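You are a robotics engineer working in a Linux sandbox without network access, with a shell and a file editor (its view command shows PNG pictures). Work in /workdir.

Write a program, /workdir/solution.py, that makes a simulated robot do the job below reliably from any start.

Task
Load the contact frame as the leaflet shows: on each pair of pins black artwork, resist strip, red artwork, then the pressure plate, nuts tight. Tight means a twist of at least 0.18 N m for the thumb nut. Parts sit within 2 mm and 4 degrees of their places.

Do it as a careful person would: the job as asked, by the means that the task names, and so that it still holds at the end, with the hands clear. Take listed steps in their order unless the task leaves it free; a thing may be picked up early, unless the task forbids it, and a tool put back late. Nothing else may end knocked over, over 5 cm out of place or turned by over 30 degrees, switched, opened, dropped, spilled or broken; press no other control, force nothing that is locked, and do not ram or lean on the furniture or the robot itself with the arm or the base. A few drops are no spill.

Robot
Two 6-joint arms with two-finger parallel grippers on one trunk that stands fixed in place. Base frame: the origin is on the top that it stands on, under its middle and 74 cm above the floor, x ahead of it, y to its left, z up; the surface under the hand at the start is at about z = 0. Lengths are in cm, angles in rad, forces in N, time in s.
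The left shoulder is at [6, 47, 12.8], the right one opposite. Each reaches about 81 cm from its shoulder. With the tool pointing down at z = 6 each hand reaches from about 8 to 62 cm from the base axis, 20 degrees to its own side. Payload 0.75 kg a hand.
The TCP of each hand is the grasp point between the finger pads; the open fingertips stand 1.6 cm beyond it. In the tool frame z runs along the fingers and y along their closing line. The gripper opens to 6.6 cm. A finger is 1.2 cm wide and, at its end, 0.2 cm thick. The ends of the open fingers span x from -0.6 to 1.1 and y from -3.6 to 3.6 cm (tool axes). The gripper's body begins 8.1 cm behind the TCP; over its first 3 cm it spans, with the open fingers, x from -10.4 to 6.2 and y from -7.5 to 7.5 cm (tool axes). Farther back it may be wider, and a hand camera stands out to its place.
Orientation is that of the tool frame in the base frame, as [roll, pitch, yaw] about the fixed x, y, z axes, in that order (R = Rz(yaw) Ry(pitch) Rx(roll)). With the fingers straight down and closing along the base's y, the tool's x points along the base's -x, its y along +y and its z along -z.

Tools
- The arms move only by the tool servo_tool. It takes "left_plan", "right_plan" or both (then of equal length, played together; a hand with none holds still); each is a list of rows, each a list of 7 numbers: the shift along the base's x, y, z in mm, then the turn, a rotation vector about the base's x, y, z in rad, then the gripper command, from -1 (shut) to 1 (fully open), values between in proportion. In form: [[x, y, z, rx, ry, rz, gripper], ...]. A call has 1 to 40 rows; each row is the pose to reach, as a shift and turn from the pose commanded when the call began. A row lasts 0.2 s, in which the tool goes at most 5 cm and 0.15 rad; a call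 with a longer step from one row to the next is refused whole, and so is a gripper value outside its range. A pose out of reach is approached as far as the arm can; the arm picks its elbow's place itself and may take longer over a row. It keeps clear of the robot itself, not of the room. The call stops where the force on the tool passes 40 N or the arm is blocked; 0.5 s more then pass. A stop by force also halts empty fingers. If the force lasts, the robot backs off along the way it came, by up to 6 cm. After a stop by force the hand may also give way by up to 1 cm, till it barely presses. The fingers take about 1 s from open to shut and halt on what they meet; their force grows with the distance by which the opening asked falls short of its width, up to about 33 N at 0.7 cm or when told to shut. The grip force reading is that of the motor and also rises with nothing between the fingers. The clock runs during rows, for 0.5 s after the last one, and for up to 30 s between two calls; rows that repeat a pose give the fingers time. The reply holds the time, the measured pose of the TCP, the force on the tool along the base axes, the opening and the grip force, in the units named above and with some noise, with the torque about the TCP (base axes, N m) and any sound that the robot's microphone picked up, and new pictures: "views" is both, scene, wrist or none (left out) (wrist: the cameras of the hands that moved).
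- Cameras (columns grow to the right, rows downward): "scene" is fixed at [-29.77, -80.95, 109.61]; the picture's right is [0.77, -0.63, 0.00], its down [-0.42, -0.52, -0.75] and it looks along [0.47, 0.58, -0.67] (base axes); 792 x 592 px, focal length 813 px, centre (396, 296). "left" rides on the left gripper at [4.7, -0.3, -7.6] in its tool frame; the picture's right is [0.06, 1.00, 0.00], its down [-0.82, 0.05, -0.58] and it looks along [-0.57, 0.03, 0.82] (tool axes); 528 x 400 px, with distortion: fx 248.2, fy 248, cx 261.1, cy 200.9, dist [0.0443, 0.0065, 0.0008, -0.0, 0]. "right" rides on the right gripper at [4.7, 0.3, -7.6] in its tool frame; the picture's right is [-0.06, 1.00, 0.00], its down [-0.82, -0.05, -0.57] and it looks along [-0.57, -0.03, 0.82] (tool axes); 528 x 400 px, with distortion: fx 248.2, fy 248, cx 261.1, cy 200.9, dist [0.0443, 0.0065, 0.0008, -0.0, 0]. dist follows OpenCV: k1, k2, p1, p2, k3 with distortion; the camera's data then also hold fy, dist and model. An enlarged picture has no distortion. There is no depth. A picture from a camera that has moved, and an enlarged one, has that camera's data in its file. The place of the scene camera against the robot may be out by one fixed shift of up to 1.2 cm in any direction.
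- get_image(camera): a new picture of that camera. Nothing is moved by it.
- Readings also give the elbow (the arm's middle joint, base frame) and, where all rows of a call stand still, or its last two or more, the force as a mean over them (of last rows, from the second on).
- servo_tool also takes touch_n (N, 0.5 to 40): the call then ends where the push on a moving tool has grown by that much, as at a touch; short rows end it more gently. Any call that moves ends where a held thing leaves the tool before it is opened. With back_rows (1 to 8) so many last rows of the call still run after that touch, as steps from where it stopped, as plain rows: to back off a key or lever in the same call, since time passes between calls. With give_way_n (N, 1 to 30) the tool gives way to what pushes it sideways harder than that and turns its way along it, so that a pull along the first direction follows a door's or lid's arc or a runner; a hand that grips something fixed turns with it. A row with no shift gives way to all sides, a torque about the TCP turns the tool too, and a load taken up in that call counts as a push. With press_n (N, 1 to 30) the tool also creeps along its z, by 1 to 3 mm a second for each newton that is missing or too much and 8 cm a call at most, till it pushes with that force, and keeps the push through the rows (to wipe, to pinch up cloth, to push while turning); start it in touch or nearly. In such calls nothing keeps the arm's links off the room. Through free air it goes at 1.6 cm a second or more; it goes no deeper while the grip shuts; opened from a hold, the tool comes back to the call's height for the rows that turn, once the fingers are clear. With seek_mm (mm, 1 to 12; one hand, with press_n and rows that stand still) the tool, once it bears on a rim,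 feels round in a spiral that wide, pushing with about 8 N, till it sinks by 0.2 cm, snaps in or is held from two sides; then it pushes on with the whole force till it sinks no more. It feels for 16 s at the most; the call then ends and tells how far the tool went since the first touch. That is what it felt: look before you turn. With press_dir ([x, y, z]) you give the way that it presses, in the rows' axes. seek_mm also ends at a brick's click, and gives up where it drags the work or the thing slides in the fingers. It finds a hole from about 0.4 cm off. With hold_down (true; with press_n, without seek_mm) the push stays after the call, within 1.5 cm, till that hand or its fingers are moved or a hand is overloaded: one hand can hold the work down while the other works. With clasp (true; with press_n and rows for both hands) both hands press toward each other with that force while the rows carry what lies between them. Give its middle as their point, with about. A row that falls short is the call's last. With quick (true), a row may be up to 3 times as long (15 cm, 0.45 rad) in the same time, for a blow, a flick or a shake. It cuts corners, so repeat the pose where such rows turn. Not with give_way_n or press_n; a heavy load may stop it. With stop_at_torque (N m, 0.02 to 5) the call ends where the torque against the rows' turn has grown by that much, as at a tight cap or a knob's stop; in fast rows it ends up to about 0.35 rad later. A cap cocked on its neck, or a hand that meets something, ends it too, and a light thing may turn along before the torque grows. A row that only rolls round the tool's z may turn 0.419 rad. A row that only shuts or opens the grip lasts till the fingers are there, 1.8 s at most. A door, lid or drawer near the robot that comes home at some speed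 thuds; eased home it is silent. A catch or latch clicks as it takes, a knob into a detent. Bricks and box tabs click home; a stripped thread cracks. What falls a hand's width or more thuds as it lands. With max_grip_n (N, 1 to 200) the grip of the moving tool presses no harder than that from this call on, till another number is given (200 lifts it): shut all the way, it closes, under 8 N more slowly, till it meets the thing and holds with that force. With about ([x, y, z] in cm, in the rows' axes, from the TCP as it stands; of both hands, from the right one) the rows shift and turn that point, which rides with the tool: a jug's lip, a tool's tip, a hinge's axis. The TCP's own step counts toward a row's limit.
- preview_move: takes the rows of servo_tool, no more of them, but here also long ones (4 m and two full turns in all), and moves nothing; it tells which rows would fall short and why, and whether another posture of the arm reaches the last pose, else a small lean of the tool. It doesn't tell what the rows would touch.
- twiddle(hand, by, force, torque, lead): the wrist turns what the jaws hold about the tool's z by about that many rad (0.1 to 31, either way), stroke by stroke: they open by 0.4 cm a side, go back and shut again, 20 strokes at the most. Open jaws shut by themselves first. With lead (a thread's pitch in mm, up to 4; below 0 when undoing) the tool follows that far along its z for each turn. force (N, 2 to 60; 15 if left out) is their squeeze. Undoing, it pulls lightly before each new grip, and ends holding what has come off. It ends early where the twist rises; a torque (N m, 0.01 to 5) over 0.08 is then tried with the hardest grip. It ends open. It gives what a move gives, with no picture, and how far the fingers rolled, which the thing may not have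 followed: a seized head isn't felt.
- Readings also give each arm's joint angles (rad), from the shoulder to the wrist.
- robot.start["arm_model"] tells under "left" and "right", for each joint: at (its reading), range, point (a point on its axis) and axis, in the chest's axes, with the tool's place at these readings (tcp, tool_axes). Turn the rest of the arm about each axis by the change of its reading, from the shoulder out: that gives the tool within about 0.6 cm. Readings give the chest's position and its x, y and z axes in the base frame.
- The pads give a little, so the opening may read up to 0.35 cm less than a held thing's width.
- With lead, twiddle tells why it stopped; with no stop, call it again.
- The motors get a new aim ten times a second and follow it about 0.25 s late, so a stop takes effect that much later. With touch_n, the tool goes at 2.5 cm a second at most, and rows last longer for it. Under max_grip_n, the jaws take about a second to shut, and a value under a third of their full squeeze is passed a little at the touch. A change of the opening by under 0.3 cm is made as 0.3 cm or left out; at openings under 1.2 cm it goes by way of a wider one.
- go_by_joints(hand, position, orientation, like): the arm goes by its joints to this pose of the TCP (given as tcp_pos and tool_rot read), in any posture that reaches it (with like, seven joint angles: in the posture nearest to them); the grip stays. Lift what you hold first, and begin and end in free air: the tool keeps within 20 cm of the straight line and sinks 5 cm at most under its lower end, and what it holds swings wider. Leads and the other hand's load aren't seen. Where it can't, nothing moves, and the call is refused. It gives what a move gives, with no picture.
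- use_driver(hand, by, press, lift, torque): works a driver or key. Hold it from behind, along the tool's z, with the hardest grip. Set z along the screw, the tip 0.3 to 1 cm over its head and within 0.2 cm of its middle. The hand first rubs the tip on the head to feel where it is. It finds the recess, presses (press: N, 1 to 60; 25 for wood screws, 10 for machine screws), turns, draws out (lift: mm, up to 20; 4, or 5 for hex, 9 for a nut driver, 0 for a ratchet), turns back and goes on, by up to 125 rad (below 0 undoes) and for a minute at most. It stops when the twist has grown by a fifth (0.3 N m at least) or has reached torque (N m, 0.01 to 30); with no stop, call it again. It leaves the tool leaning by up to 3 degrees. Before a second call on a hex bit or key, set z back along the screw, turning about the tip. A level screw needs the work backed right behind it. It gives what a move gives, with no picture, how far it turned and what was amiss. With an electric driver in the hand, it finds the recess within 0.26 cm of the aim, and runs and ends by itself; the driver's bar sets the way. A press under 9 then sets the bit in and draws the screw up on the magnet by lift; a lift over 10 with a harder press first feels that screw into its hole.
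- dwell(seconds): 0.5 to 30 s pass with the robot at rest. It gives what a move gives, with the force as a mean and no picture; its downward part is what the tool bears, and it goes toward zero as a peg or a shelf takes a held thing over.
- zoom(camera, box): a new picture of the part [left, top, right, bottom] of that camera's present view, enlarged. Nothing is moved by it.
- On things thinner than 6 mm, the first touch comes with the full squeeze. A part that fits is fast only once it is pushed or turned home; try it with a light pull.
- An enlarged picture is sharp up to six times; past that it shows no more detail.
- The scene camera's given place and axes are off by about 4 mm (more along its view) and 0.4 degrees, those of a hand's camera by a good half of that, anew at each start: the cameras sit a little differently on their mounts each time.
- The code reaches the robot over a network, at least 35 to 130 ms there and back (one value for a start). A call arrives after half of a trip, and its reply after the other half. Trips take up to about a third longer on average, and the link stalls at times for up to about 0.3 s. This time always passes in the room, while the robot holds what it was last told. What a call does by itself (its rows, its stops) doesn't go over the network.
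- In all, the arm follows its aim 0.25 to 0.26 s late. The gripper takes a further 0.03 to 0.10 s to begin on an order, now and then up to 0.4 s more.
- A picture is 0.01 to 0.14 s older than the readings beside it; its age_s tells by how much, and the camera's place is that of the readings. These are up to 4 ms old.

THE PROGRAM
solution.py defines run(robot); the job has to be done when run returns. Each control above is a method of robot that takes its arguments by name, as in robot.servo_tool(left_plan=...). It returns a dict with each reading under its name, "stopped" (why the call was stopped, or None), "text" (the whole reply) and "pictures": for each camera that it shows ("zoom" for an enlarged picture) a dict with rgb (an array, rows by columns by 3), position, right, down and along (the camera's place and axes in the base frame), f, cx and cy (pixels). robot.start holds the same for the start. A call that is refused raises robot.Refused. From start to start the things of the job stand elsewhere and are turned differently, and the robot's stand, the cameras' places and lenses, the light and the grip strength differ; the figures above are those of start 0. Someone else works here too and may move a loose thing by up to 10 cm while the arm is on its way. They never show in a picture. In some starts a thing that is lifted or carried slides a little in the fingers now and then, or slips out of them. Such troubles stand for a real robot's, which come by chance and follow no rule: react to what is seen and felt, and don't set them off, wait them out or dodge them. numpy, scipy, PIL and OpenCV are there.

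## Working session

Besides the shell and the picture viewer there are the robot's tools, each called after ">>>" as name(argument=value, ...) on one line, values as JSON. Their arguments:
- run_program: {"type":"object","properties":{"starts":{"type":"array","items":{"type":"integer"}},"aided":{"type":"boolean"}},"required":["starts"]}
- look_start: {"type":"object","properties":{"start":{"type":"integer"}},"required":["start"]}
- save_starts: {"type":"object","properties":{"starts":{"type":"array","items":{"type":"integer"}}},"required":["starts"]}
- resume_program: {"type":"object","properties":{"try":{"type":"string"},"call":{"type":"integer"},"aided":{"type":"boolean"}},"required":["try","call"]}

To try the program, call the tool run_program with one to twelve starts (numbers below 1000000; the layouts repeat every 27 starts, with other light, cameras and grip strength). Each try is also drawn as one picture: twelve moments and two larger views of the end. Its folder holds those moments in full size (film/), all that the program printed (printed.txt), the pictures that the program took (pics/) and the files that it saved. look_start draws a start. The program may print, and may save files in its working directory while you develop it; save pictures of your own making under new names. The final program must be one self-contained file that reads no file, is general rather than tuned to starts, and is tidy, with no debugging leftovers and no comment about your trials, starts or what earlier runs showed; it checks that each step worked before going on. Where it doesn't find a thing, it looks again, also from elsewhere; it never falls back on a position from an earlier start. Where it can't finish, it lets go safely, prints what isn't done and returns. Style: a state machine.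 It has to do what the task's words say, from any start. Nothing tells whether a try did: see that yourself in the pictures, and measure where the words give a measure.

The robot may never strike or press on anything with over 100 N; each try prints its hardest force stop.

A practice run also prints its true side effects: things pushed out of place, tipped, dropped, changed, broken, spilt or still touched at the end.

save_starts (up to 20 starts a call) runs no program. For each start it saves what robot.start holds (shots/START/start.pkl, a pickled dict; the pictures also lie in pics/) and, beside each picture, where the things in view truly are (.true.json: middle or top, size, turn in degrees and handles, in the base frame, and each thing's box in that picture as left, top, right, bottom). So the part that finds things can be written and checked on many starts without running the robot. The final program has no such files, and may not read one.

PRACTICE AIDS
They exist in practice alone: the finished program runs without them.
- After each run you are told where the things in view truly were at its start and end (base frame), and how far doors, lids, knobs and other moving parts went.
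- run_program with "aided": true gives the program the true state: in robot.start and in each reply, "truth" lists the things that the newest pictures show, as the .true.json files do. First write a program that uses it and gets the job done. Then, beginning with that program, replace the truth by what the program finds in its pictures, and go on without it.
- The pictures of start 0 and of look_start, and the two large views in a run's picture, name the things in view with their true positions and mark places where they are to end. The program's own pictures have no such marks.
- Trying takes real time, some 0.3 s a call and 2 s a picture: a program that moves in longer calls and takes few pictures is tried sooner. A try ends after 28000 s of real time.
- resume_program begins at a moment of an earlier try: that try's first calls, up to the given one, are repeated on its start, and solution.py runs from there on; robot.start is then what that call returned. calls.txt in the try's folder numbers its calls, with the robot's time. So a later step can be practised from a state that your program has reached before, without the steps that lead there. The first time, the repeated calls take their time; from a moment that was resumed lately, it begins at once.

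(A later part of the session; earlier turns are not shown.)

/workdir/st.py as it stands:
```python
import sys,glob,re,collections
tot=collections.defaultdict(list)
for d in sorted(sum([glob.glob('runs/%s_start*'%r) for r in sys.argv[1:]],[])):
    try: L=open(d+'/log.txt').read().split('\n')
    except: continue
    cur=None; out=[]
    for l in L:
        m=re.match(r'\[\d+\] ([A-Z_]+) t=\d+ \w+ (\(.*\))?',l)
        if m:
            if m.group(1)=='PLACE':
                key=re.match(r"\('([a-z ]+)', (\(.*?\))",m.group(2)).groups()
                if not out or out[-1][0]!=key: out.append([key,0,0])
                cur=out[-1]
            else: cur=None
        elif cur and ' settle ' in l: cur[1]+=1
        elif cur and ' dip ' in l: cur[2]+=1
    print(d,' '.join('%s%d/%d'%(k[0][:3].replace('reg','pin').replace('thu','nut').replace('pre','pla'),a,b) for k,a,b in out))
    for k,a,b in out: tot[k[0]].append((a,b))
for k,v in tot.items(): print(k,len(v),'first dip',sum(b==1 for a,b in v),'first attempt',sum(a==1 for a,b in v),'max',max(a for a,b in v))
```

>>> run_program(starts=[33,46,51,44,40,25,27,34], aided=true)

```text
start 33: the program ran to its end; ended at 2670 s after 1653 calls; force stops 0; side effects: none; picture: runs/053_start33/film.png
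truly, at the start (base frame, cm): register pin middle [17.0, 37.3, 2.1], turned 99.0 degrees; register pin middle [17.6, 33.4, 2.1], turned 99.0 degrees; register pin middle [18.2, 29.4, 2.1], turned 99.0 degrees; register pin middle [18.8, 25.4, 2.1], turned 99.0 degrees; bottom artwork middle [33.4, 41.2, 1.6], turned 8.0 degrees; resist strip middle [49.2, 43.3, 1.5], turned 8.0 degrees; top artwork middle [41.3, 42.3, 1.6], turned 8.0 degrees; bottom artwork middle [42.9, -4.7, 1.6], turned -9.0 degrees; resist strip middle [35.0, -3.4, 1.5], turned -9.0 degrees; top artwork middle [50.8, -6.0, 1.6], turned -9.0 degrees; pressure plate middle [47.3, 19.4, 1.7], turned -83.0 degrees; thumb nut middle [19.7, -2.2, 0.8], turned 83.0 degrees; thumb nut middle [36.5, -15.8, 0.8], turned 133.0 degrees; leaflet middle [59.9, -51.0, 13.3], turned -90.0 degrees; spacer sleeve middle [42.5, -33.0, 1.6], turned 90.0 degrees; spacer sleeve middle [36.5, -33.0, 1.6], turned 90.0 degrees
truly, at the end (base frame, cm): register pin middle [36.6, 24.0, 2.9], turned 105.0 degrees; register pin middle [25.4, 24.0, 2.9], turned 135.0 degrees; register pin middle [36.6, 14.0, 2.9], turned 147.0 degrees; register pin middle [25.4, 14.0, 2.9], turned 120.0 degrees; bottom artwork middle [33.4, 41.2, 1.6], turned 8.0 degrees; resist strip middle [49.2, 43.3, 1.5], turned 8.0 degrees; top artwork middle [41.3, 42.3, 1.6], turned 8.0 degrees; bottom artwork middle [42.9, -4.7, 1.6], turned -9.0 degrees; resist strip middle [35.0, -3.4, 1.5], turned -9.0 degrees; top artwork middle [50.8, -6.0, 1.6], turned -9.0 degrees; pressure plate middle [47.3, 19.4, 1.7], turned -83.0 degrees; thumb nut middle [19.7, -2.2, 0.8], turned 83.0 degrees; thumb nut middle [36.5, -15.8, 0.8], turned 133.0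 degrees; artwork rest middle [41.3, 42.3, 0.7], turned -82.0 degrees; spacer sleeve middle [30.5, -33.0, 1.6], turned 90.0 degrees; spacer sleeve middle [36.5, -33.0, 1.6], turned 90.0 degrees
CHECK: the register pin is not in its place
FIND_PART: no register pin is to be seen
FIND_PART: no register pin is to be seen
FIND_PART: no register pin is to be seen
FIND_PART: no register pin is to be seen
FIND_PART: no register pin is to be seen
FIND_PART: no register pin is to be seen
FIND_PART: no register pin is to be seen
FIND_PART: no register pin is to be seen
FIND_PART: no register pin is to be seen
FIND_PART: no register pin is to be seen
Not done: a register pin is not in its place; a black artwork is not in its place; a resist strip is not in its place; a red artwork is not in its place; a pressure plate is not in its place; a thumb nut is not in its place.
cpu 281 [0.0, 0.0]

start 46: the program ran to its end; ended at 1253 s after 924 calls; force stops 0; side effects: none; picture: runs/053_start46/film.png
truly, at the start (base frame, cm): register pin middle [23.3, 50.8, 2.1], turned 77.0 degrees; register pin middle [22.4, 46.9, 2.1], turned 77.0 degrees; register pin middle [21.6, 43.0, 2.1], turned 77.0 degrees; register pin middle [20.7, 39.1, 2.1], turned 77.0 degrees; bottom artwork middle [33.6, 43.7, 1.6], turned -7.0 degrees; resist strip middle [49.4, 41.7, 1.5], turned -7.0 degrees; top artwork middle [41.5, 42.7, 1.6], turned -7.0 degrees; bottom artwork middle [41.7, -2.7, 1.6], turned 5.0 degrees; resist strip middle [33.7, -3.4, 1.5], turned 5.0 degrees; top artwork middle [49.6, -2.0, 1.6], turned 5.0 degrees; pressure plate middle [46.6, 18.9, 1.7], turned -98.0 degrees; thumb nut middle [12.4, 13.1, 0.8], turned -115.0 degrees; thumb nut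 middle [46.1, -14.2, 0.8], turned -153.0 degrees; leaflet middle [59.9, -51.0, 13.3], turned -90.0 degrees; spacer sleeve middle [42.5, -33.0, 1.6], turned 90.0 degrees; spacer sleeve middle [36.5, -33.0, 1.6], turned 90.0 degrees
truly, at the end (base frame, cm): register pin middle [36.6, 24.0, 2.9], turned 34.0 degrees; register pin middle [25.4, 24.0, 2.9], turned 34.0 degrees; register pin middle [36.6, 14.0, 2.9], turned 44.0 degrees; register pin middle [25.4, 14.0, 2.9], turned 35.0 degrees; bottom artwork middle [31.0, 23.9, 2.5], turned -90.0 degrees; resist strip middle [31.0, 23.9, 2.8], turned -90.0 degrees; top artwork middle [30.9, 14.0, 3.0], turned 90.0 degrees; resist strip middle [31.0, 14.0, 2.8], turned -90.0 degrees; top artwork middle [31.0, 23.9, 3.0], turned 90.0 degrees; pressure plate middle [31.0, 18.9, 4.9], turned 90.0 degrees; thumb nut middle [31.0, 9.0, 4.8], turned -107.0 degrees; thumb nut middle [31.0, 29.0, 4.8], turned 157.0 degrees; register pin holder middle [22.1, 45.0, 0.7], turned -103.0 degrees; artwork rest middle [41.5, 42.7, 0.7], turned -97.0 degrees; spacer sleeve middle [30.5, -33.0, 1.6], turned 90.0 degrees; spacer sleeve middle [24.5, -33.0, 1.6], turned 90.0 degrees
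The contact frame is loaded and its nuts are tight.
cpu 100 [np.float64(0.25), np.float64(0.29)]

start 51: the program ran to its end; ended at 1333 s after 930 calls; force stops 0; side effects: none; picture: runs/053_start51/film.png
truly, at the start (base frame, cm): register pin middle [24.4, 50.2, 2.1], turned 70.0 degrees; register pin middle [23.0, 46.4, 2.1], turned 70.0 degrees; register pin middle [21.6, 42.6, 2.1], turned 70.0 degrees; register pin middle [20.3, 38.9, 2.1], turned 70.0 degrees; bottom artwork middle [33.1, 46.1, 1.6], turned -7.0 degrees; resist strip middle [49.0, 44.1, 1.5], turned -7.0 degrees; top artwork middle [41.0, 45.1, 1.6], turned -7.0 degrees; bottom artwork middle [40.5, -4.5, 1.6], turned 0.0 degrees; resist strip middle [32.5, -4.5, 1.5], turned 0.0 degrees; top artwork middle [48.5, -4.5, 1.6], turned 0.0 degrees; pressure plate middle [45.9, 15.9, 1.7], turned -87.0 degrees; thumb nut middle [17.5, 28.2, 0.8], turned -168.0 degrees; thumb nut middle [43.1, -15.7, 0.8], turned 124.0 degrees; leaflet middle [59.9, -51.0, 13.3], turned -90.0 degrees; spacer sleeve middle [42.5, -33.0, 1.6], turned 90.0 degrees; spacer sleeve middle [36.5, -33.0, 1.6], turned 90.0 degrees
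truly, at the end (base frame, cm): register pin middle [36.6, 24.0, 2.9], turned 34.0 degrees; register pin middle [25.4, 24.0, 2.9], turned 34.0 degrees; register pin middle [36.6, 14.0, 2.9], turned 42.0 degrees; register pin middle [25.4, 14.0, 2.9], turned 34.0 degrees; bottom artwork middle [31.1, 23.9, 2.6], turned -90.0 degrees; resist strip middle [31.0, 24.0, 2.8], turned -90.0 degrees; top artwork middle [31.0, 13.9, 3.0], turned -90.0 degrees; resist strip middle [31.0, 14.0, 2.8], turned -90.0 degrees; top artwork middle [31.0, 24.0, 3.0], turned 90.0 degrees; pressure plate middle [31.0, 18.9, 4.9], turned 90.0 degrees; thumb nut middle [31.0, 9.0, 4.8], turned -105.0 degrees; thumb nut middle [31.0, 29.0, 4.8], turned 46.0 degrees; artwork rest middle [41.0, 45.1, 0.7], turned -97.0 degrees; register pin holder middle [22.3, 44.5, 0.7], turned -110.0 degrees; spacer sleeve middle [30.5, -33.0, 1.6], turned 90.0 degrees; spacer sleeve middle [36.5, -33.0, 1.6], turned 90.0 degrees
The contact frame is loaded and its nuts are tight.
cpu 88 [np.float64(0.28), np.float64(0.26)]

start 44: the program ran to its end; ended at 1196 s after 920 calls; force stops 0; side effects: none; picture: runs/053_start44/film.png
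truly, at the start (base frame, cm): register pin middle [24.2, 49.0, 2.1], turned 77.0 degrees; register pin middle [23.3, 45.1, 2.1], turned 77.0 degrees; register pin middle [22.4, 41.2, 2.1], turned 77.0 degrees; register pin middle [21.6, 37.3, 2.1], turned 77.0 degrees; bottom artwork middle [31.5, 44.2, 1.6], turned 2.0 degrees; resist strip middle [47.5, 44.7, 1.5], turned 2.0 degrees; top artwork middle [39.5, 44.4, 1.6], turned 2.0 degrees; bottom artwork middle [36.7, -4.7, 1.6], turned -8.0 degrees; resist strip middle [28.8, -3.5, 1.5], turned -8.0 degrees; top artwork middle [44.6, -5.8, 1.6], turned -8.0 degrees; pressure plate middle [45.2, 16.8, 1.7], turned -91.0 degrees; thumb nut middle [19.2, -12.4, 0.8], turned 170.0 degrees; thumb nut middle [25.2, -15.5, 0.8], turned 158.0 degrees; leaflet middle [59.9, -51.0, 13.3], turned -90.0 degrees; spacer sleeve middle [42.5, -33.0, 1.6], turned 90.0 degrees; spacer sleeve middle [36.5, -33.0, 1.6], turned 90.0 degrees
truly, at the end (base frame, cm): register pin middle [36.6, 24.0, 2.9], turned 56.0 degrees; register pin middle [25.4, 24.0, 2.9], turned 34.0 degrees; register pin middle [36.6, 14.0, 2.9], turned 53.0 degrees; register pin middle [25.4, 14.0, 2.9], turned 37.0 degrees; bottom artwork middle [31.0, 24.0, 2.5], turned 90.0 degrees; resist strip middle [31.1, 24.0, 2.8], turned 90.0 degrees; top artwork middle [31.0, 14.0, 3.0], turned -90.0 degrees; bottom artwork middle [30.9, 14.0, 2.6], turned -90.0 degrees; resist strip middle [31.0, 14.0, 2.8], turned -90.0 degrees; top artwork middle [31.1, 24.0, 3.0], turned 90.0 degrees; pressure plate middle [30.9, 19.1, 4.9], turned 90.0 degrees; thumb nut middle [31.0, 9.0, 4.8], turned -150.0 degrees; thumb nut middle [31.0, 29.0, 4.7], turned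 145.0 degrees; artwork rest middle [39.5, 44.4, 0.7], turned -88.0 degrees; register pin holder middle [22.9, 43.0, 0.7], turned -103.0 degrees; spacer sleeve middle [30.5, -33.0, 1.6], turned 90.0 degrees
PLACE: the left hand stopped: stopped in row 3 (left hand): the held thing left the tool; the commanded pose is now the measured one
Not done: a thumb nut was felt to hold only 0.12 N m.
cpu 60 [np.float64(0.12), np.float64(0.27)]

start 40: the program ran to its end; ended at 1107 s after 861 calls; force stops 0; side effects: none; picture: runs/053_start40/film.png
truly, at the start (base frame, cm): register pin middle [21.2, 49.2, 2.1], turned 101.0 degrees; register pin middle [22.0, 45.3, 2.1], turned 101.0 degrees; register pin middle [22.7, 41.4, 2.1], turned 101.0 degrees; register pin middle [23.5, 37.4, 2.1], turned 101.0 degrees; bottom artwork middle [31.4, 43.4, 1.6], turned 3.0 degrees; resist strip middle [47.3, 44.2, 1.5], turned 3.0 degrees; top artwork middle [39.3, 43.8, 1.6], turned 3.0 degrees; bottom artwork middle [37.2, -2.2, 1.6], turned 4.0 degrees; resist strip middle [29.3, -2.7, 1.5], turned 4.0 degrees; top artwork middle [45.2, -1.6, 1.6], turned 4.0 degrees; pressure plate middle [46.6, 19.5, 1.7], turned -82.0 degrees; thumb nut middle [9.8, 10.0, 0.8], turned 17.0 degrees; thumb nut middle [26.7, -13.5, 0.8], turned -138.0 degrees; leaflet middle [59.9, -51.0, 13.3], turned -90.0 degrees; spacer sleeve middle [42.5, -33.0, 1.6], turned 90.0 degrees; spacer sleeve middle [36.5, -33.0, 1.6], turned 90.0 degrees
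truly, at the end (base frame, cm): register pin middle [36.6, 24.0, 2.9], turned 46.0 degrees; register pin middle [25.4, 23.9, 2.9], turned 56.0 degrees; register pin middle [36.6, 14.0, 2.9], turned 79.0 degrees; register pin middle [25.4, 13.9, 2.9], turned 124.0 degrees; bottom artwork middle [31.0, 23.9, 2.5], turned 90.0 degrees; resist strip middle [31.1, 23.9, 2.8], turned 90.0 degrees; top artwork middle [31.0, 23.9, 3.0], turned 90.0 degrees; bottom artwork middle [31.1, 13.9, 2.6], turned -90.0 degrees; resist strip middle [31.1, 13.9, 2.8], turned -90.0 degrees; top artwork middle [31.0, 13.9, 3.0], turned 90.0 degrees; pressure plate middle [31.0, 19.0, 4.9], turned 90.0 degrees; thumb nut middle [31.0, 9.0, 4.8], turned -53.0 degrees; thumb nut middle [31.0, 29.0, 4.8], turned 22.0 degrees; artwork rest middle [39.3, 43.8, 0.7], turned -87.0 degrees; register pin holder middle [22.1, 43.3, 0.7], turned -78.0 degrees; spacer sleeve middle [30.5, -33.0, 1.6], turned 90.0 degrees
The contact frame is loaded and its nuts are tight.
cpu 54 [np.float64(0.32), np.float64(0.3)]

start 25: the program ran to its end; ended at 368 s after 711 calls; force stops 0; side effects: none; picture: runs/053_start25/film.png
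truly, at the start (base frame, cm): register pin middle [14.0, 37.0, 2.1], turned 55.0 degrees; register pin middle [11.7, 33.7, 2.1], turned 55.0 degrees; register pin middle [9.4, 30.4, 2.1], turned 55.0 degrees; register pin middle [7.1, 27.2, 2.1], turned 55.0 degrees; bottom artwork middle [32.5, 42.5, 1.6], turned 0.0 degrees; resist strip middle [48.5, 42.5, 1.5], turned 0.0 degrees; top artwork middle [40.5, 42.5, 1.6], turned 0.0 degrees; bottom artwork middle [39.4, -9.5, 1.6], turned 1.0 degrees; resist strip middle [31.4, -9.7, 1.5], turned 1.0 degrees; top artwork middle [47.4, -9.3, 1.6], turned 1.0 degrees; pressure plate middle [46.6, 21.9, 1.7], turned -86.0 degrees; thumb nut middle [18.3, 19.9, 0.8], turned -27.0 degrees; thumb nut middle [25.8, 1.4, 0.8], turned 79.0 degrees; artwork rest middle [39.4, -9.5, 0.7], turned -89.0 degrees; contact frame base middle [31.0, 19.0, 2.7], turned -90.0 degrees; thick washer middle [30.5, -22.0, 1.8], turned 90.0 degrees
truly, at the end (base frame, cm): register pin middle [14.1, 37.1, 2.1], turned 55.0 degrees; register pin middle [25.4, 14.0, 2.9], turned 61.0 degrees; register pin middle [36.6, 14.0, 2.9], turned 32.0 degrees; register pin middle [7.3, 27.2, 2.1], turned 55.0 degrees; bottom artwork middle [32.5, 42.5, 1.6], turned 0.0 degrees; resist strip middle [48.5, 42.5, 1.5], turned 0.0 degrees; top artwork middle [40.5, 42.5, 1.6], turned 0.0 degrees; bottom artwork middle [39.4, -9.5, 1.6], turned 1.0 degrees; resist strip middle [31.4, -9.7, 1.5], turned 1.0 degrees; top artwork middle [47.4, -9.3, 1.6], turned 1.0 degrees; pressure plate middle [46.6, 21.9, 1.7], turned -86.0 degrees; thumb nut middle [18.3, 19.9, 0.8], turned -27.0 degrees; thumb nut middle [25.8, 1.4, 0.8], turned 79.0 degrees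; artwork rest middle [40.5, 42.5, 0.7], turned -90.0 degrees; spacer sleeve middle [30.5, -33.0, 1.6], turned 90.0 degrees; spacer sleeve middle [36.5, -33.0, 1.6], turned 90.0 degrees
PICK: the register pin at [14.4 36.6  0.4] cannot be reached
PICK: the register pin at [14.6 36.8  0.4] cannot be reached
PICK: the register pin at [14.7 37.   0.4] cannot be reached
PICK: the register pin at [14.8 36.9  0.4] cannot be reached
PICK: the left hand stopped: out of reach
PICK: the register pin at [14.7 37.   0.4] cannot be reached
PICK: the register pin at [14.7 37.   0.4] cannot be reached
PICK: the register pin at [14.8 37.   0.4] cannot be reached
PICK: the register pin at [14.8 36.9  0.4] cannot be reached
PICK: the register pin at [14.8 37.   0.4] cannot be reached
PICK: the left hand stopped: out of reach
Not done: a register pin is not in its place; a black artwork is not in its place; a resist strip is not in its place; a red artwork is not in its place; a pressure plate is not in its place; a thumb nut is not in its place.
cpu 80 [0.0, 0.0]

start 27: the program ran to its end; ended at 1199 s after 910 calls; force stops 0; side effects: none; picture: runs/053_start27/film.png
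truly, at the start (base frame, cm): register pin middle [19.0, 43.7, 2.1], turned 84.0 degrees; register pin middle [18.6, 39.7, 2.1], turned 84.0 degrees; register pin middle [18.1, 35.7, 2.1], turned 84.0 degrees; register pin middle [17.7, 31.7, 2.1], turned 84.0 degrees; bottom artwork middle [32.3, 40.2, 1.6], turned 8.0 degrees; resist strip middle [48.2, 42.5, 1.5], turned 8.0 degrees; top artwork middle [40.3, 41.4, 1.6], turned 8.0 degrees; bottom artwork middle [38.1, -6.3, 1.6], turned -22.0 degrees; resist strip middle [30.7, -3.3, 1.5], turned -22.0 degrees; top artwork middle [45.5, -9.3, 1.6], turned -22.0 degrees; pressure plate middle [47.8, 19.4, 1.7], turned -87.0 degrees; thumb nut middle [16.1, -6.4, 0.8], turned -75.0 degrees; thumb nut middle [17.9, 14.1, 0.8], turned 142.0 degrees; artwork rest middle [38.1, -6.3, 0.7], turned -112.0 degrees; contact frame base middle [31.0, 19.0, 2.7], turned -90.0 degrees; thick washer middle [30.5, -22.0, 1.8], turned 90.0 degrees
truly, at the end (base frame, cm): register pin middle [36.6, 24.0, 2.9], turned 56.0 degrees; register pin middle [25.4, 24.0, 2.9], turned 56.0 degrees; register pin middle [36.6, 14.0, 2.9], turned 77.0 degrees; register pin middle [25.4, 14.0, 2.9], turned 77.0 degrees; bottom artwork middle [31.0, 14.0, 2.6], turned -90.0 degrees; resist strip middle [31.0, 24.0, 2.8], turned 90.0 degrees; top artwork middle [31.0, 14.0, 3.0], turned 90.0 degrees; resist strip middle [31.0, 14.0, 2.8], turned -90.0 degrees; top artwork middle [31.0, 24.0, 3.0], turned 90.0 degrees; pressure plate middle [31.0, 19.0, 4.9], turned 90.0 degrees; thumb nut middle [31.0, 29.0, 4.7], turned 56.0 degrees; thumb nut middle [31.0, 9.0, 4.8], turned -105.0 degrees; artwork rest middle [40.3, 41.4, 0.7],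 turned -82.0 degrees; spacer sleeve middle [30.5, -33.0, 1.6], turned 90.0 degrees; spacer sleeve middle [36.5, -33.0, 1.6], turned 90.0 degrees; spacer sleeve middle [24.5, -33.0, 1.6], turned 90.0 degrees
The contact frame is loaded and its nuts are tight.
cpu 65 [np.float64(0.27), np.float64(0.24)]

start 34: the program ran to its end; ended at 1061 s after 845 calls; force stops 0; side effects: none; picture: runs/053_start34/film.png
truly, at the start (base frame, cm): register pin middle [23.6, 50.7, 2.1], turned 87.0 degrees; register pin middle [23.4, 46.7, 2.1], turned 87.0 degrees; register pin middle [23.2, 42.7, 2.1], turned 87.0 degrees; register pin middle [23.0, 38.7, 2.1], turned 87.0 degrees; bottom artwork middle [32.6, 40.2, 1.6], turned 8.0 degrees; resist strip middle [48.4, 42.5, 1.5], turned 8.0 degrees; top artwork middle [40.5, 41.4, 1.6], turned 8.0 degrees; bottom artwork middle [35.6, -8.5, 1.6], turned 4.0 degrees; resist strip middle [27.6, -9.0, 1.5], turned 4.0 degrees; top artwork middle [43.6, -8.0, 1.6], turned 4.0 degrees; pressure plate middle [11.9, 24.1, 1.7], turned 81.0 degrees; thumb nut middle [46.3, 22.3, 0.8], turned -134.0 degrees; thumb nut middle [20.1, 0.4, 0.8], turned -176.0 degrees; leaflet middle [59.9, -51.0, 13.3], turned -90.0 degrees; spacer sleeve middle [42.5, -33.0, 1.6], turned 90.0 degrees; spacer sleeve middle [36.5, -33.0, 1.6], turned 90.0 degrees
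truly, at the end (base frame, cm): register pin middle [36.6, 24.0, 2.9], turned 34.0 degrees; register pin middle [25.4, 24.0, 2.9], turned 34.0 degrees; register pin middle [36.6, 14.0, 2.9], turned 56.0 degrees; register pin middle [25.4, 14.0, 2.9], turned 56.0 degrees; bottom artwork middle [31.0, 13.9, 2.6], turned -90.0 degrees; resist strip middle [31.0, 23.9, 2.8], turned 90.0 degrees; top artwork middle [31.0, 14.0, 3.0], turned 90.0 degrees; bottom artwork middle [31.0, 24.0, 2.5], turned -90.0 degrees; resist strip middle [31.0, 13.9, 2.8], turned -90.0 degrees; top artwork middle [31.1, 24.0, 3.0], turned 90.0 degrees; pressure plate middle [31.0, 19.0, 4.9], turned 90.0 degrees; thumb nut middle [31.0, 9.0, 4.8], turned -29.0 degrees; thumb nut middle [31.0, 29.0, 4.7], turned -38.0 degrees; register pin holder middle [23.3, 44.7, 0.7], turned -93.0 degrees; artwork rest middle [40.5, 41.4, 0.7], turned -82.0 degrees; spacer sleeve middle [30.5, -33.0, 1.6], turned 90.0 degrees
PICK: the thumb nut is not seen at [45.9 22.8  0. ]
The contact frame is loaded and its nuts are tight.
cpu 53 [np.float64(0.29), np.float64(0.23)]
```

```bash
cd /workdir; python3 st.py 053; grep -n -B22 -A8 "TROUBLE the register pin is not in" runs/053_start33/log.txt | cut -c1-170; grep -n "PICK t=" runs/053_start25/log.txt | head -5;  grep -n -A70 "FIND_PART.*(-5.6, 5.0" runs/053_start25/log.txt | head -90 | cut -c1-230
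```

```text
runs/053_start25 pin1/1 pin1/1
runs/053_start27 pin1/1 pin1/2 pin1/1 pin1/2 bla1/1 bla1/1 res1/1 res1/1 red1/1 red1/1 pla1/2 nut1/1 nut1/1
runs/053_start33 pin1/2 pin1/1 pin1/1 pin1/1
runs/053_start34 pin1/1 pin1/1 pin1/1 pin1/2 bla1/1 bla1/2 res1/1 res1/1 red1/1 red1/1 pla1/1 nut1/1 nut1/1
runs/053_start40 pin1/1 pin1/1 pin1/2 pin1/1 bla1/2 bla1/1 res1/1 res1/2 red1/1 red1/2 pla2/3 nut1/1 nut1/1
runs/053_start44 pin1/2 pin1/2 pin1/1 pin1/2 bla1/1 bla1/1 res1/1 res1/2 red1/2 red1/1 pla1/2 nut1/1 nut1/1
runs/053_start46 pin1/1 pin1/1 pin1/1 pin1/1 bla1/1 bla1/1 res1/1 res1/1 red1/1 red1/1 pla1/1 nut1/2 nut1/1
runs/053_start51 pin1/1 pin1/1 pin1/1 pin1/1 bla1/1 bla1/1 res1/1 res1/1 red1/1 red1/1 pla1/2 nut1/1 nut1/1
register pin 30 first dip 22 first attempt 30 max 1
black artwork 12 first dip 10 first attempt 12 max 1
resist strip 12 first dip 10 first attempt 12 max 1
red artwork 12 first dip 10 first attempt 12 max 1
pressure plate 6 first dip 2 first attempt 5 max 2
thumb nut 12 first dip 11 first attempt 12 max 1
145-[245]    fit d039 HeldPin s0.73 v1.00 d12 [-0.03  0.03  0.02] [0.3  0.82 0.  ]
146-[245] PLACE t=269 left ('register pin', (5.6, 5.0, 1.2)) 
147-[246]    first_allowed left n22 k0 cost0.5 tips[37.1 24.7  3. ] head-31 lean12
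148-[251]    fit d040 HeldPin s0.70 v1.00 d12 [-0.    0.01  0.  ] [ 0.15 -0.06 -0.  ]
149-[251]    fit d041 Frame s0.97 v0.40 d21 [ 0.   -0.01 -0.02] [-0.02  0.02 -0.03]
150-[255]    fit d042 HeldPin s0.68 v1.00 d12 [-0.01 -0.01  0.  ] [-0.18  0.13  0.  ]
151-[255]    fit d043 Frame s0.98 v0.17 d16 [-0.02 -0.01 -0.02] [-0.04  0.   -0.04]
152-[258]    settle miss 0.05 0.03
153-[259]    dip 0.97 mark[[5.63, 5.03, 1.75]]
154-[261]    set_fingers (2.0,) -> 1.94 tips[37.13 24.69  2.83]
155-[262] CHECK t=284 left ('register pin', (5.6, 5.0, 1.2)) 
156-[265]    fit d044 Pin s0.79 v1.00 d15 [-0.   -0.02 -0.05] [ 0.27 -0.08 -0.  ]
157-[265]    pin colour False [215.  78.  26.] 250.0 d15
158-[265]    sight RAISED the register pin is not seen at [37.2 24.7  1.2]
159-[265]    sees_seated NO
160-[266]    first_allowed left n22 k0 cost0.0 tips[38.2 24.2  9.1] head-30 lean15
161-[271]    fit d045 Pin s0.90 v1.00 d18 [-0.1   0.02  0.5 ] [0.58 1.11 0.  ]
162-[271]    sees_seated NO
163-[272]    first_allowed left n12 k0 cost0.2 tips[36.6 23.7  9.1] head-120 lean15
164-[276]    fit d046 Pin s0.87 v1.00 d18 [0.02 0.09 0.45] [1.14 0.28 0.  ]
165-[276]    sees_seated NO
166-[276] RECOVER t=294 left ('register pin', (5.6, 5.0, 1.2)) 
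167:[276] TROUBLE the register pin is not in its place
168-[277] FIND_PART t=296 left ('register pin', (5.6, 5.0, 1.2)) 
169-[278]    first_allowed left n33 k0 cost0.3 tips[36.8 24.6 23.1] head-120 lean15
170-[282]    first_allowed left n18 k0 cost0.3 tips[37.6 24.8 23.1] head60 lean15
171-[285]    things pin holder(18.6,32.3,0.00|-82)
172-[286]    first_allowed left n2 k0 cost1.4 tips[30.8 28.1 21.9] head-30 lean-5
173-[290]    first_allowed left n36 k0 cost0.2 tips[31.2 19.6 21.9] head-120 lean15
174-[293]    things pin holder(18.6,32.2,0.00|-81)
175-[294]    first_allowed left n18 k0 cost0.5 tips[48.2 20.  21.9] head-180 lean15
58:[96] PICK t=152 left ('register pin', (-5.6, -5.0, 1.2)) register pin(12.1,33.3,0.40|55)
79:[132] PICK t=179 left ('register pin', (5.6, -5.0, 1.2)) register pin(9.8,30.1,0.40|55)
100:[169] PICK t=207 left ('register pin', (-5.6, 5.0, 1.2)) register pin(14.4,36.6,0.40|55)
166:[229] PICK t=227 left ('register pin', (-5.6, 5.0, 1.2)) register pin(14.6,36.8,0.40|56)
227:[284] PICK t=240 left ('register pin', (-5.6, 5.0, 1.2)) register pin(14.7,37.0,0.40|55)
99:[169] FIND_PART t=207 left ('register pin', (-5.6, 5.0, 1.2)) 
100-[169] PICK t=207 left ('register pin', (-5.6, 5.0, 1.2)) register pin(14.4,36.6,0.40|55)
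101-[170]    preview left hand would fall short: row 8, 9, 10 (row 8: the arm would meet the robot's body; short by 1.1 cm and 0.0 rad; another posture of the arm reaches the last pose)
102-[171]    preview left hand would fall short: row 6, 7, 8, 9 (row 6: the arm would meet the robot's body; short by 6.0 cm and 0.0 rad; another posture of the arm reaches the last pose)
103-[172]    preview left hand would fall short: row 6, 8, 9 (row 6: the arm would meet the robot's body; short by 5.7 cm and 0.0 rad; another posture of the arm reaches the last pose)
104-[173]    preview left hand would fall short: row 6, 7, 8, 9 (row 6: the arm would meet the robot's body; short by 6.0 cm and 0.0 rad; another posture of the arm reaches the last pose)
105-[174]    preview left hand would fall short: row 6, 7, 8, 9 (row 6: the arm would meet the robot's body; short by 6.0 cm and 0.0 rad; another posture of the arm reaches the last pose)
106-[175]    preview left hand would fall short: row 6, 7, 8, 9 (row 6: the arm would meet the robot's body; short by 6.0 cm and 0.0 rad; another posture of the arm reaches the last pose)
107-[176]    preview left hand would fall short: row 6, 7, 8, 9 (row 6: the arm would meet the robot's body; short by 6.2 cm and 0.0 rad; another posture of the arm reaches the last pose)
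108-[177]    preview left hand would fall short: row 6, 7, 8, 9 (row 6: the arm would meet the robot's body; short by 6.0 cm and 0.0 rad; another posture of the arm reaches the last pose)
109-[178]    preview left hand would fall short: row 6, 7, 8, 9 (row 6: the arm would meet the robot's body; short by 6.3 cm and 0.0 rad; another posture of the arm reaches the last pose)
110-[179]    preview left hand would fall short: row 6, 7, 8, 9 (row 6: the arm would meet the robot's body; short by 6.2 cm and 0.0 rad; another posture of the arm reaches the last pose)
111-[180]    preview left hand would fall short: row 8, 9, 10 (row 8: the arm would meet the robot's body; short by 0.8 cm and 0.0 rad; another posture of the arm reaches the last pose)
112-[181]    preview left hand would fall short: row 6, 7, 8, 9 (row 6: the arm would meet the robot's body; short by 5.6 cm and 0.0 rad; another posture of the arm reaches the last pose)
113-[182]    preview left hand would fall short: row 8, 9, 10 (row 8: the arm would meet the robot's body; short by 0.8 cm and 0.0 rad; another posture of the arm reaches the last pose)
114-[183]    preview left hand would fall short: row 6, 7, 8, 9 (row 6: the arm would meet the robot's body; short by 5.7 cm and 0.0 rad; another posture of the arm reaches the last pose)
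115-[184]    preview left hand would fall short: row 6, 7, 8, 9 (row 6: the arm would meet the robot's body; short by 6.4 cm and 0.0 rad; another posture of the arm reaches the last pose)
116-[185]    preview left hand would fall short: row 6, 7, 8, 9 (row 6: the arm would meet the robot's body; short by 5.7 cm and 0.0 rad; another posture of the arm reaches the last pose)
117-[186]    preview left hand would fall short: row 6, 7, 8, 9 (row 6: the arm would meet the robot's body; short by 5.7 cm and 0.0 rad; another posture of the arm reaches the last pose)
118-[187]    preview left hand would fall short: row 6, 7, 8, 9 (row 6: the arm would meet the robot's body; short by 6.0 cm and 0.0 rad; another posture of the arm reaches the last pose)
119-[188]    preview left hand would fall short: row 6, 7, 8, 9 (row 6: the arm would meet the robot's body; short by 5.6 cm and 0.0 rad; another posture of the arm reaches the last pose)
120-[189]    preview left hand would fall short: row 7, 8, 9, 10 (row 7: the arm would meet the robot's body; short by 6.2 cm and 0.0 rad; another posture of the arm reaches the last pose)
121-[190]    preview left hand would fall short: row 6, 7, 8, 9 (row 6: the arm would meet the robot's body; short by 5.3 cm and 0.0 rad; another posture of the arm reaches the last pose)
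122-[191]    preview left hand would fall short: row 7, 8, 9, 10 (row 7: the arm would meet the robot's body; short by 5.4 cm and 0.0 rad; another posture of the arm reaches the last pose)
123-[192]    preview left hand would fall short: row 7, 8, 9, 10 (row 7: the arm would meet the robot's body; short by 6.2 cm and 0.0 rad; another posture of the arm reaches the last pose)
124-[193]    preview left hand would fall short: row 6, 7, 8, 9 (row 6: the arm would meet the robot's body; short by 6.0 cm and 0.0 rad; another posture of the arm reaches the last pose)
125-[194]    preview left hand would fall short: row 7, 8, 9, 10 (row 7: the arm would meet the robot's body; short by 6.5 cm and 0.0 rad; another posture of the arm reaches the last pose)
126-[195]    preview left hand would fall short: row 6, 7, 8, 9 (row 6: the arm would meet the robot's body; short by 6.3 cm and 0.0 rad; another posture of the arm reaches the last pose)
127-[196]    preview left hand would fall short: row 6, 7, 8, 9 (row 6: the arm would meet the robot's body; short by 6.3 cm and 0.0 rad; another posture of the arm reaches the last pose)
128-[197]    preview left hand would fall short: row 6, 7, 8, 9 (row 6: the arm would meet the robot's body; short by 6.0 cm and 0.0 rad; another posture of the arm reaches the last pose)
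129-[198]    preview left hand would fall short: row 6, 7, 8, 9 (row 6: the arm would meet the robot's body; short by 6.3 cm and 0.0 rad; another posture of the arm reaches the last pose)
130-[199]    preview left hand would fall short: row 6, 7, 8, 9 (row 6: the arm would meet the robot's body; short by 6.3 cm and 0.0 rad; another posture of the arm reaches the last pose)
131-[200]    preview left hand would fall short: row 6, 7, 8, 9 (row 6: the arm would meet the robot's body; short by 6.3 cm and 0.0 rad; another posture of the arm reaches the last pose)
132-[201]    preview left hand would fall short: row 8, 9, 10, 11 (row 8: the arm would meet the robot's body; short by 6.3 cm and 0.0 rad; another posture of the arm reaches the last pose)
133-[202]    preview left hand would fall short: row 6, 7, 8, 9 (row 6: the arm would meet the robot's body; short by 6.3 cm and 0.0 rad; another posture of the arm reaches the last pose)
134-[203]    preview left hand would fall short: row 6, 7, 8, 9 (row 6: the arm would meet the robot's body; short by 6.3 cm and 0.0 rad; another posture of the arm reaches the last pose)
135-[204]    preview left hand would fall short: row 6, 7, 8, 9 (row 6: the arm would meet the robot's body; short by 6.3 cm and 0.0 rad; another posture of the arm reaches the last pose)
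136-[205]    preview left hand would fall short: row 6, 7, 8, 9 (row 6: the arm would meet the robot's body; short by 6.3 cm and 0.0 rad; another posture of the arm reaches the last pose)
137-[206]    preview left hand would fall short: row 7, 8, 9, 10 (row 7: the arm would meet the robot's body; short by 6.3 cm and 0.0 rad; another posture of the arm reaches the last pose)
138-[207]    preview left hand would fall short: row 7, 8, 9, 10 (row 7: the arm would meet the robot's body; short by 6.3 cm and 0.0 rad; another posture of the arm reaches the last pose)
139-[208]    preview left hand would fall short: row 7, 8, 9, 10 (row 7: the arm would meet the robot's body; short by 6.3 cm and 0.0 rad; another posture of the arm reaches the last pose)
140-[209]    preview left hand would fall short: row 6, 8, 9, 10 (row 6: the arm would meet the robot's body; short by 5.3 cm and 0.0 rad; another posture of the arm reaches the last pose)
141-[210]    preview left hand would fall short: row 8, 9 (row 8: the arm would meet the robot's body; short by 0.8 cm and 0.0 rad; another posture of the arm reaches the last pose)
142-[211]    preview left hand would fall short: row 6, 7, 8, 9 (row 6: the arm would meet the robot's body; short by 5.4 cm and 0.0 rad; another posture of the arm reaches the last pose)
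143-[212]    preview left hand would fall short: row 6, 8, 9 (row 6: the arm would meet the robot's body; short by 5.3 cm and 0.0 rad; another posture of the arm reaches the last pose)
144-[213]    preview left hand would fall short: row 8, 9, 10, 11 (row 8: the arm would meet the robot's body; short by 6.3 cm and 0.0 rad; another posture of the arm reaches the last pose)
145-[214]    preview left hand would fall short: row 6, 7, 8, 9 (row 6: the arm would meet the robot's body; short by 5.2 cm and 0.0 rad; another posture of the arm reaches the last pose)
146-[215]    preview left hand would fall short: row 8, 9, 10, 11 (row 8: the arm would meet the robot's body; short by 6.3 cm and 0.0 rad; another posture of the arm reaches the last pose)
147-[216]    preview left hand would fall short: row 6, 7, 8, 9 (row 6: the arm would meet the robot's body; short by 6.3 cm and 0.0 rad; another posture of the arm reaches the last pose)
148-[217]    preview left hand would fall short: row 8, 9, 10, 11 (row 8: the arm would meet the robot's body; short by 6.3 cm and 0.0 rad; another posture of the arm reaches the last pose)
149-[218]    preview left hand would fall short: row 8, 9, 10, 11 (row 8: the arm would meet the robot's body; short by 6.3 cm and 0.0 rad; another posture of the arm reaches the last pose)
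150-[219]    preview left hand would fall short: row 8, 9, 10 (row 8: the arm would meet the robot's body; short by 0.8 cm and 0.0 rad; another posture of the arm reaches the last pose)
151-[219]    first_allowed left n62 None
152-[219] RECOVER t=207 left ('register pin', (-5.6, 5.0, 1.2)) register pin(14.4,36.6,0.40|55)
153-[219] TROUBLE the register pin at [14.4 36.6  0.4] cannot be reached
154:[220] FIND_PART t=216 left ('register pin', (-5.6, 5.0, 1.2)) 
155-[221]    first_allowed left n28 k0 cost0.3 tips[14.4 35.9 22. ] head30 lean15
156-[225]    things pin holder(11.4,32.2,0.00|55)
157-[225]    pin colour False [107.  21.   9.] 255.0 d33
158-[225]    pin colour False [108.  24.  13.] 255.0 d32
159-[225]    pin colour False [113.  24.  12.] 255.0 d32
160-[226]    first_allowed left n17 k0 cost0.5 tips[15.1 36.5 22. ] head120 lean15
161-[229]    things pin holder(11.2,31.9,0.00|56)
162-[229]    pin colour True [255. 231. 168.] 248.0 d34
163-[229]    pin colour False [111.  25.  11.] 248.0 d32
164-[229]    pin colour True [253. 181.  94.] 248.0 d32
165-[229]    things pin holder(11.2,31.9,0.00|56) register pin(7.8,26.9,0.40|56) register pin(14.6,36.8,0.40|56)
166-[229] PICK t=227 left ('register pin', (-5.6, 5.0, 1.2)) register pin(14.6,36.8,0.40|56)
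167-[230]    preview left hand would fall short: row 12, 13, 14 (row 12: the arm would meet the robot's body; short by 0.9 cm and 0.0 rad; another posture of the arm reaches the last pose)
168-[231]    preview left hand would fall short: row 9, 10, 11, 12 (row 9: the arm would meet the robot's body; short by 6.2 cm and 0.0 rad; another posture of the arm reaches the last pose)
169-[232]    preview left hand would fall short: row 12 (row 12: the arm would meet the robot's body; short by 0.6 cm and 0.0 rad; another posture of the arm reaches the last pose)
170-[233]    preview left hand would fall short: row 9, 10, 11, 12 (row 9: the arm would meet the robot's body; short by 6.3 cm and 0.0 rad; another posture of the arm reaches the last pose)
171-[234]    preview left hand would fall short: row 10, 11, 12, 13 (row 10: the arm would meet the robot's body; short by 6.0 cm and 0.0 rad; another posture of the arm reaches the last pose)
172-[235]    preview left hand would fall short: row 8, 9, 10, 11 (row 8: the arm would meet the robot's body; short by 6.3 cm and 0.0 rad; another posture of the arm reaches the last pose)
173-[236]    preview left hand would fall short: row 10, 11, 12, 13 (row 10: the arm would meet the robot's body; short by 6.3 cm and 0.0 rad; another posture of the arm reaches the last pose)
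174-[237]    preview left hand would fall short: row 8, 9, 10, 11 (row 8: the arm would meet the robot's body; short by 6.3 cm and 0.0 rad; another posture of the arm reaches the last pose)
175-[238]    preview left hand would fall short: row 11, 12, 13, 14 (row 11: the arm would meet the robot's body; short by 6.3 cm and 0.017 rad; another posture of the arm reaches the last pose)
176-[239]    preview left hand would fall short: row 7, 8, 9, 10 (row 7: the arm would meet the robot's body; short by 6.3 cm and 0.0 rad; another posture of the arm reaches the last pose)
177-[240]    preview left hand would fall short: row 11, 12, 13, 14 (row 11: the arm would meet the robot's body; short by 6.3 cm and 0.017 rad; another posture of the arm reaches the last pose)
178-[241]    preview left hand would fall short: row 12, 13, 14 (row 12: the arm would meet the robot's body; short by 0.5 cm and 0.0 rad; another posture of the arm reaches the last pose)
179-[242]    preview left hand would fall short: row 9, 10, 11, 12 (row 9: the arm would meet the robot's body; short by 5.9 cm and 0.0 rad; another posture of the arm reaches the last pose)
180-[243]    preview left hand would fall short: row 12, 13, 14 (row 12: the arm would meet the robot's body; short by 0.4 cm and 0.0 rad; another posture of the arm reaches the last pose)
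181-[244]    preview left hand would fall short: row 9, 10, 11, 12 (row 9: the arm would meet the robot's body; short by 6.3 cm and 0.0 rad; another posture of the arm reaches the last pose)
182-[245]    preview left hand would fall short: row 10, 11, 12, 13 (row 10: the arm would meet the robot's body; short by 5.8 cm and 0.0 rad; another posture of the arm reaches the last pose)
183-[246]    preview left hand would fall short: row 8, 9, 10, 11 (row 8: the arm would meet the robot's body; short by 6.3 cm and 0.0 rad; another posture of the arm reaches the last pose)
184-[247]    preview left hand would fall short: row 10, 11, 12, 13 (row 10: the arm would meet the robot's body; short by 6.2 cm and 0.0 rad; another posture of the arm reaches the last pose)
185-[248]    preview left hand would fall short: row 8, 9, 10, 11 (row 8: the arm would meet the robot's body; short by 6.2 cm and 0.0 rad; another posture of the arm reaches the last pose)
186-[249]    preview left hand would fall short: row 7, 8, 9, 10 (row 7: the arm would meet the robot's body; short by 6.3 cm and 0.0 rad; another posture of the arm reaches the last pose)
187-[250]    preview left hand would fall short: row 8, 9, 10, 11 (row 8: the arm would meet the robot's body; short by 6.2 cm and 0.0 rad; another posture of the arm reaches the last pose)
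188-[251]    preview left hand would fall short: row 7, 8, 9, 10 (row 7: the arm would meet the robot's body; short by 6.2 cm and 0.0 rad; another posture of the arm reaches the last pose)
```

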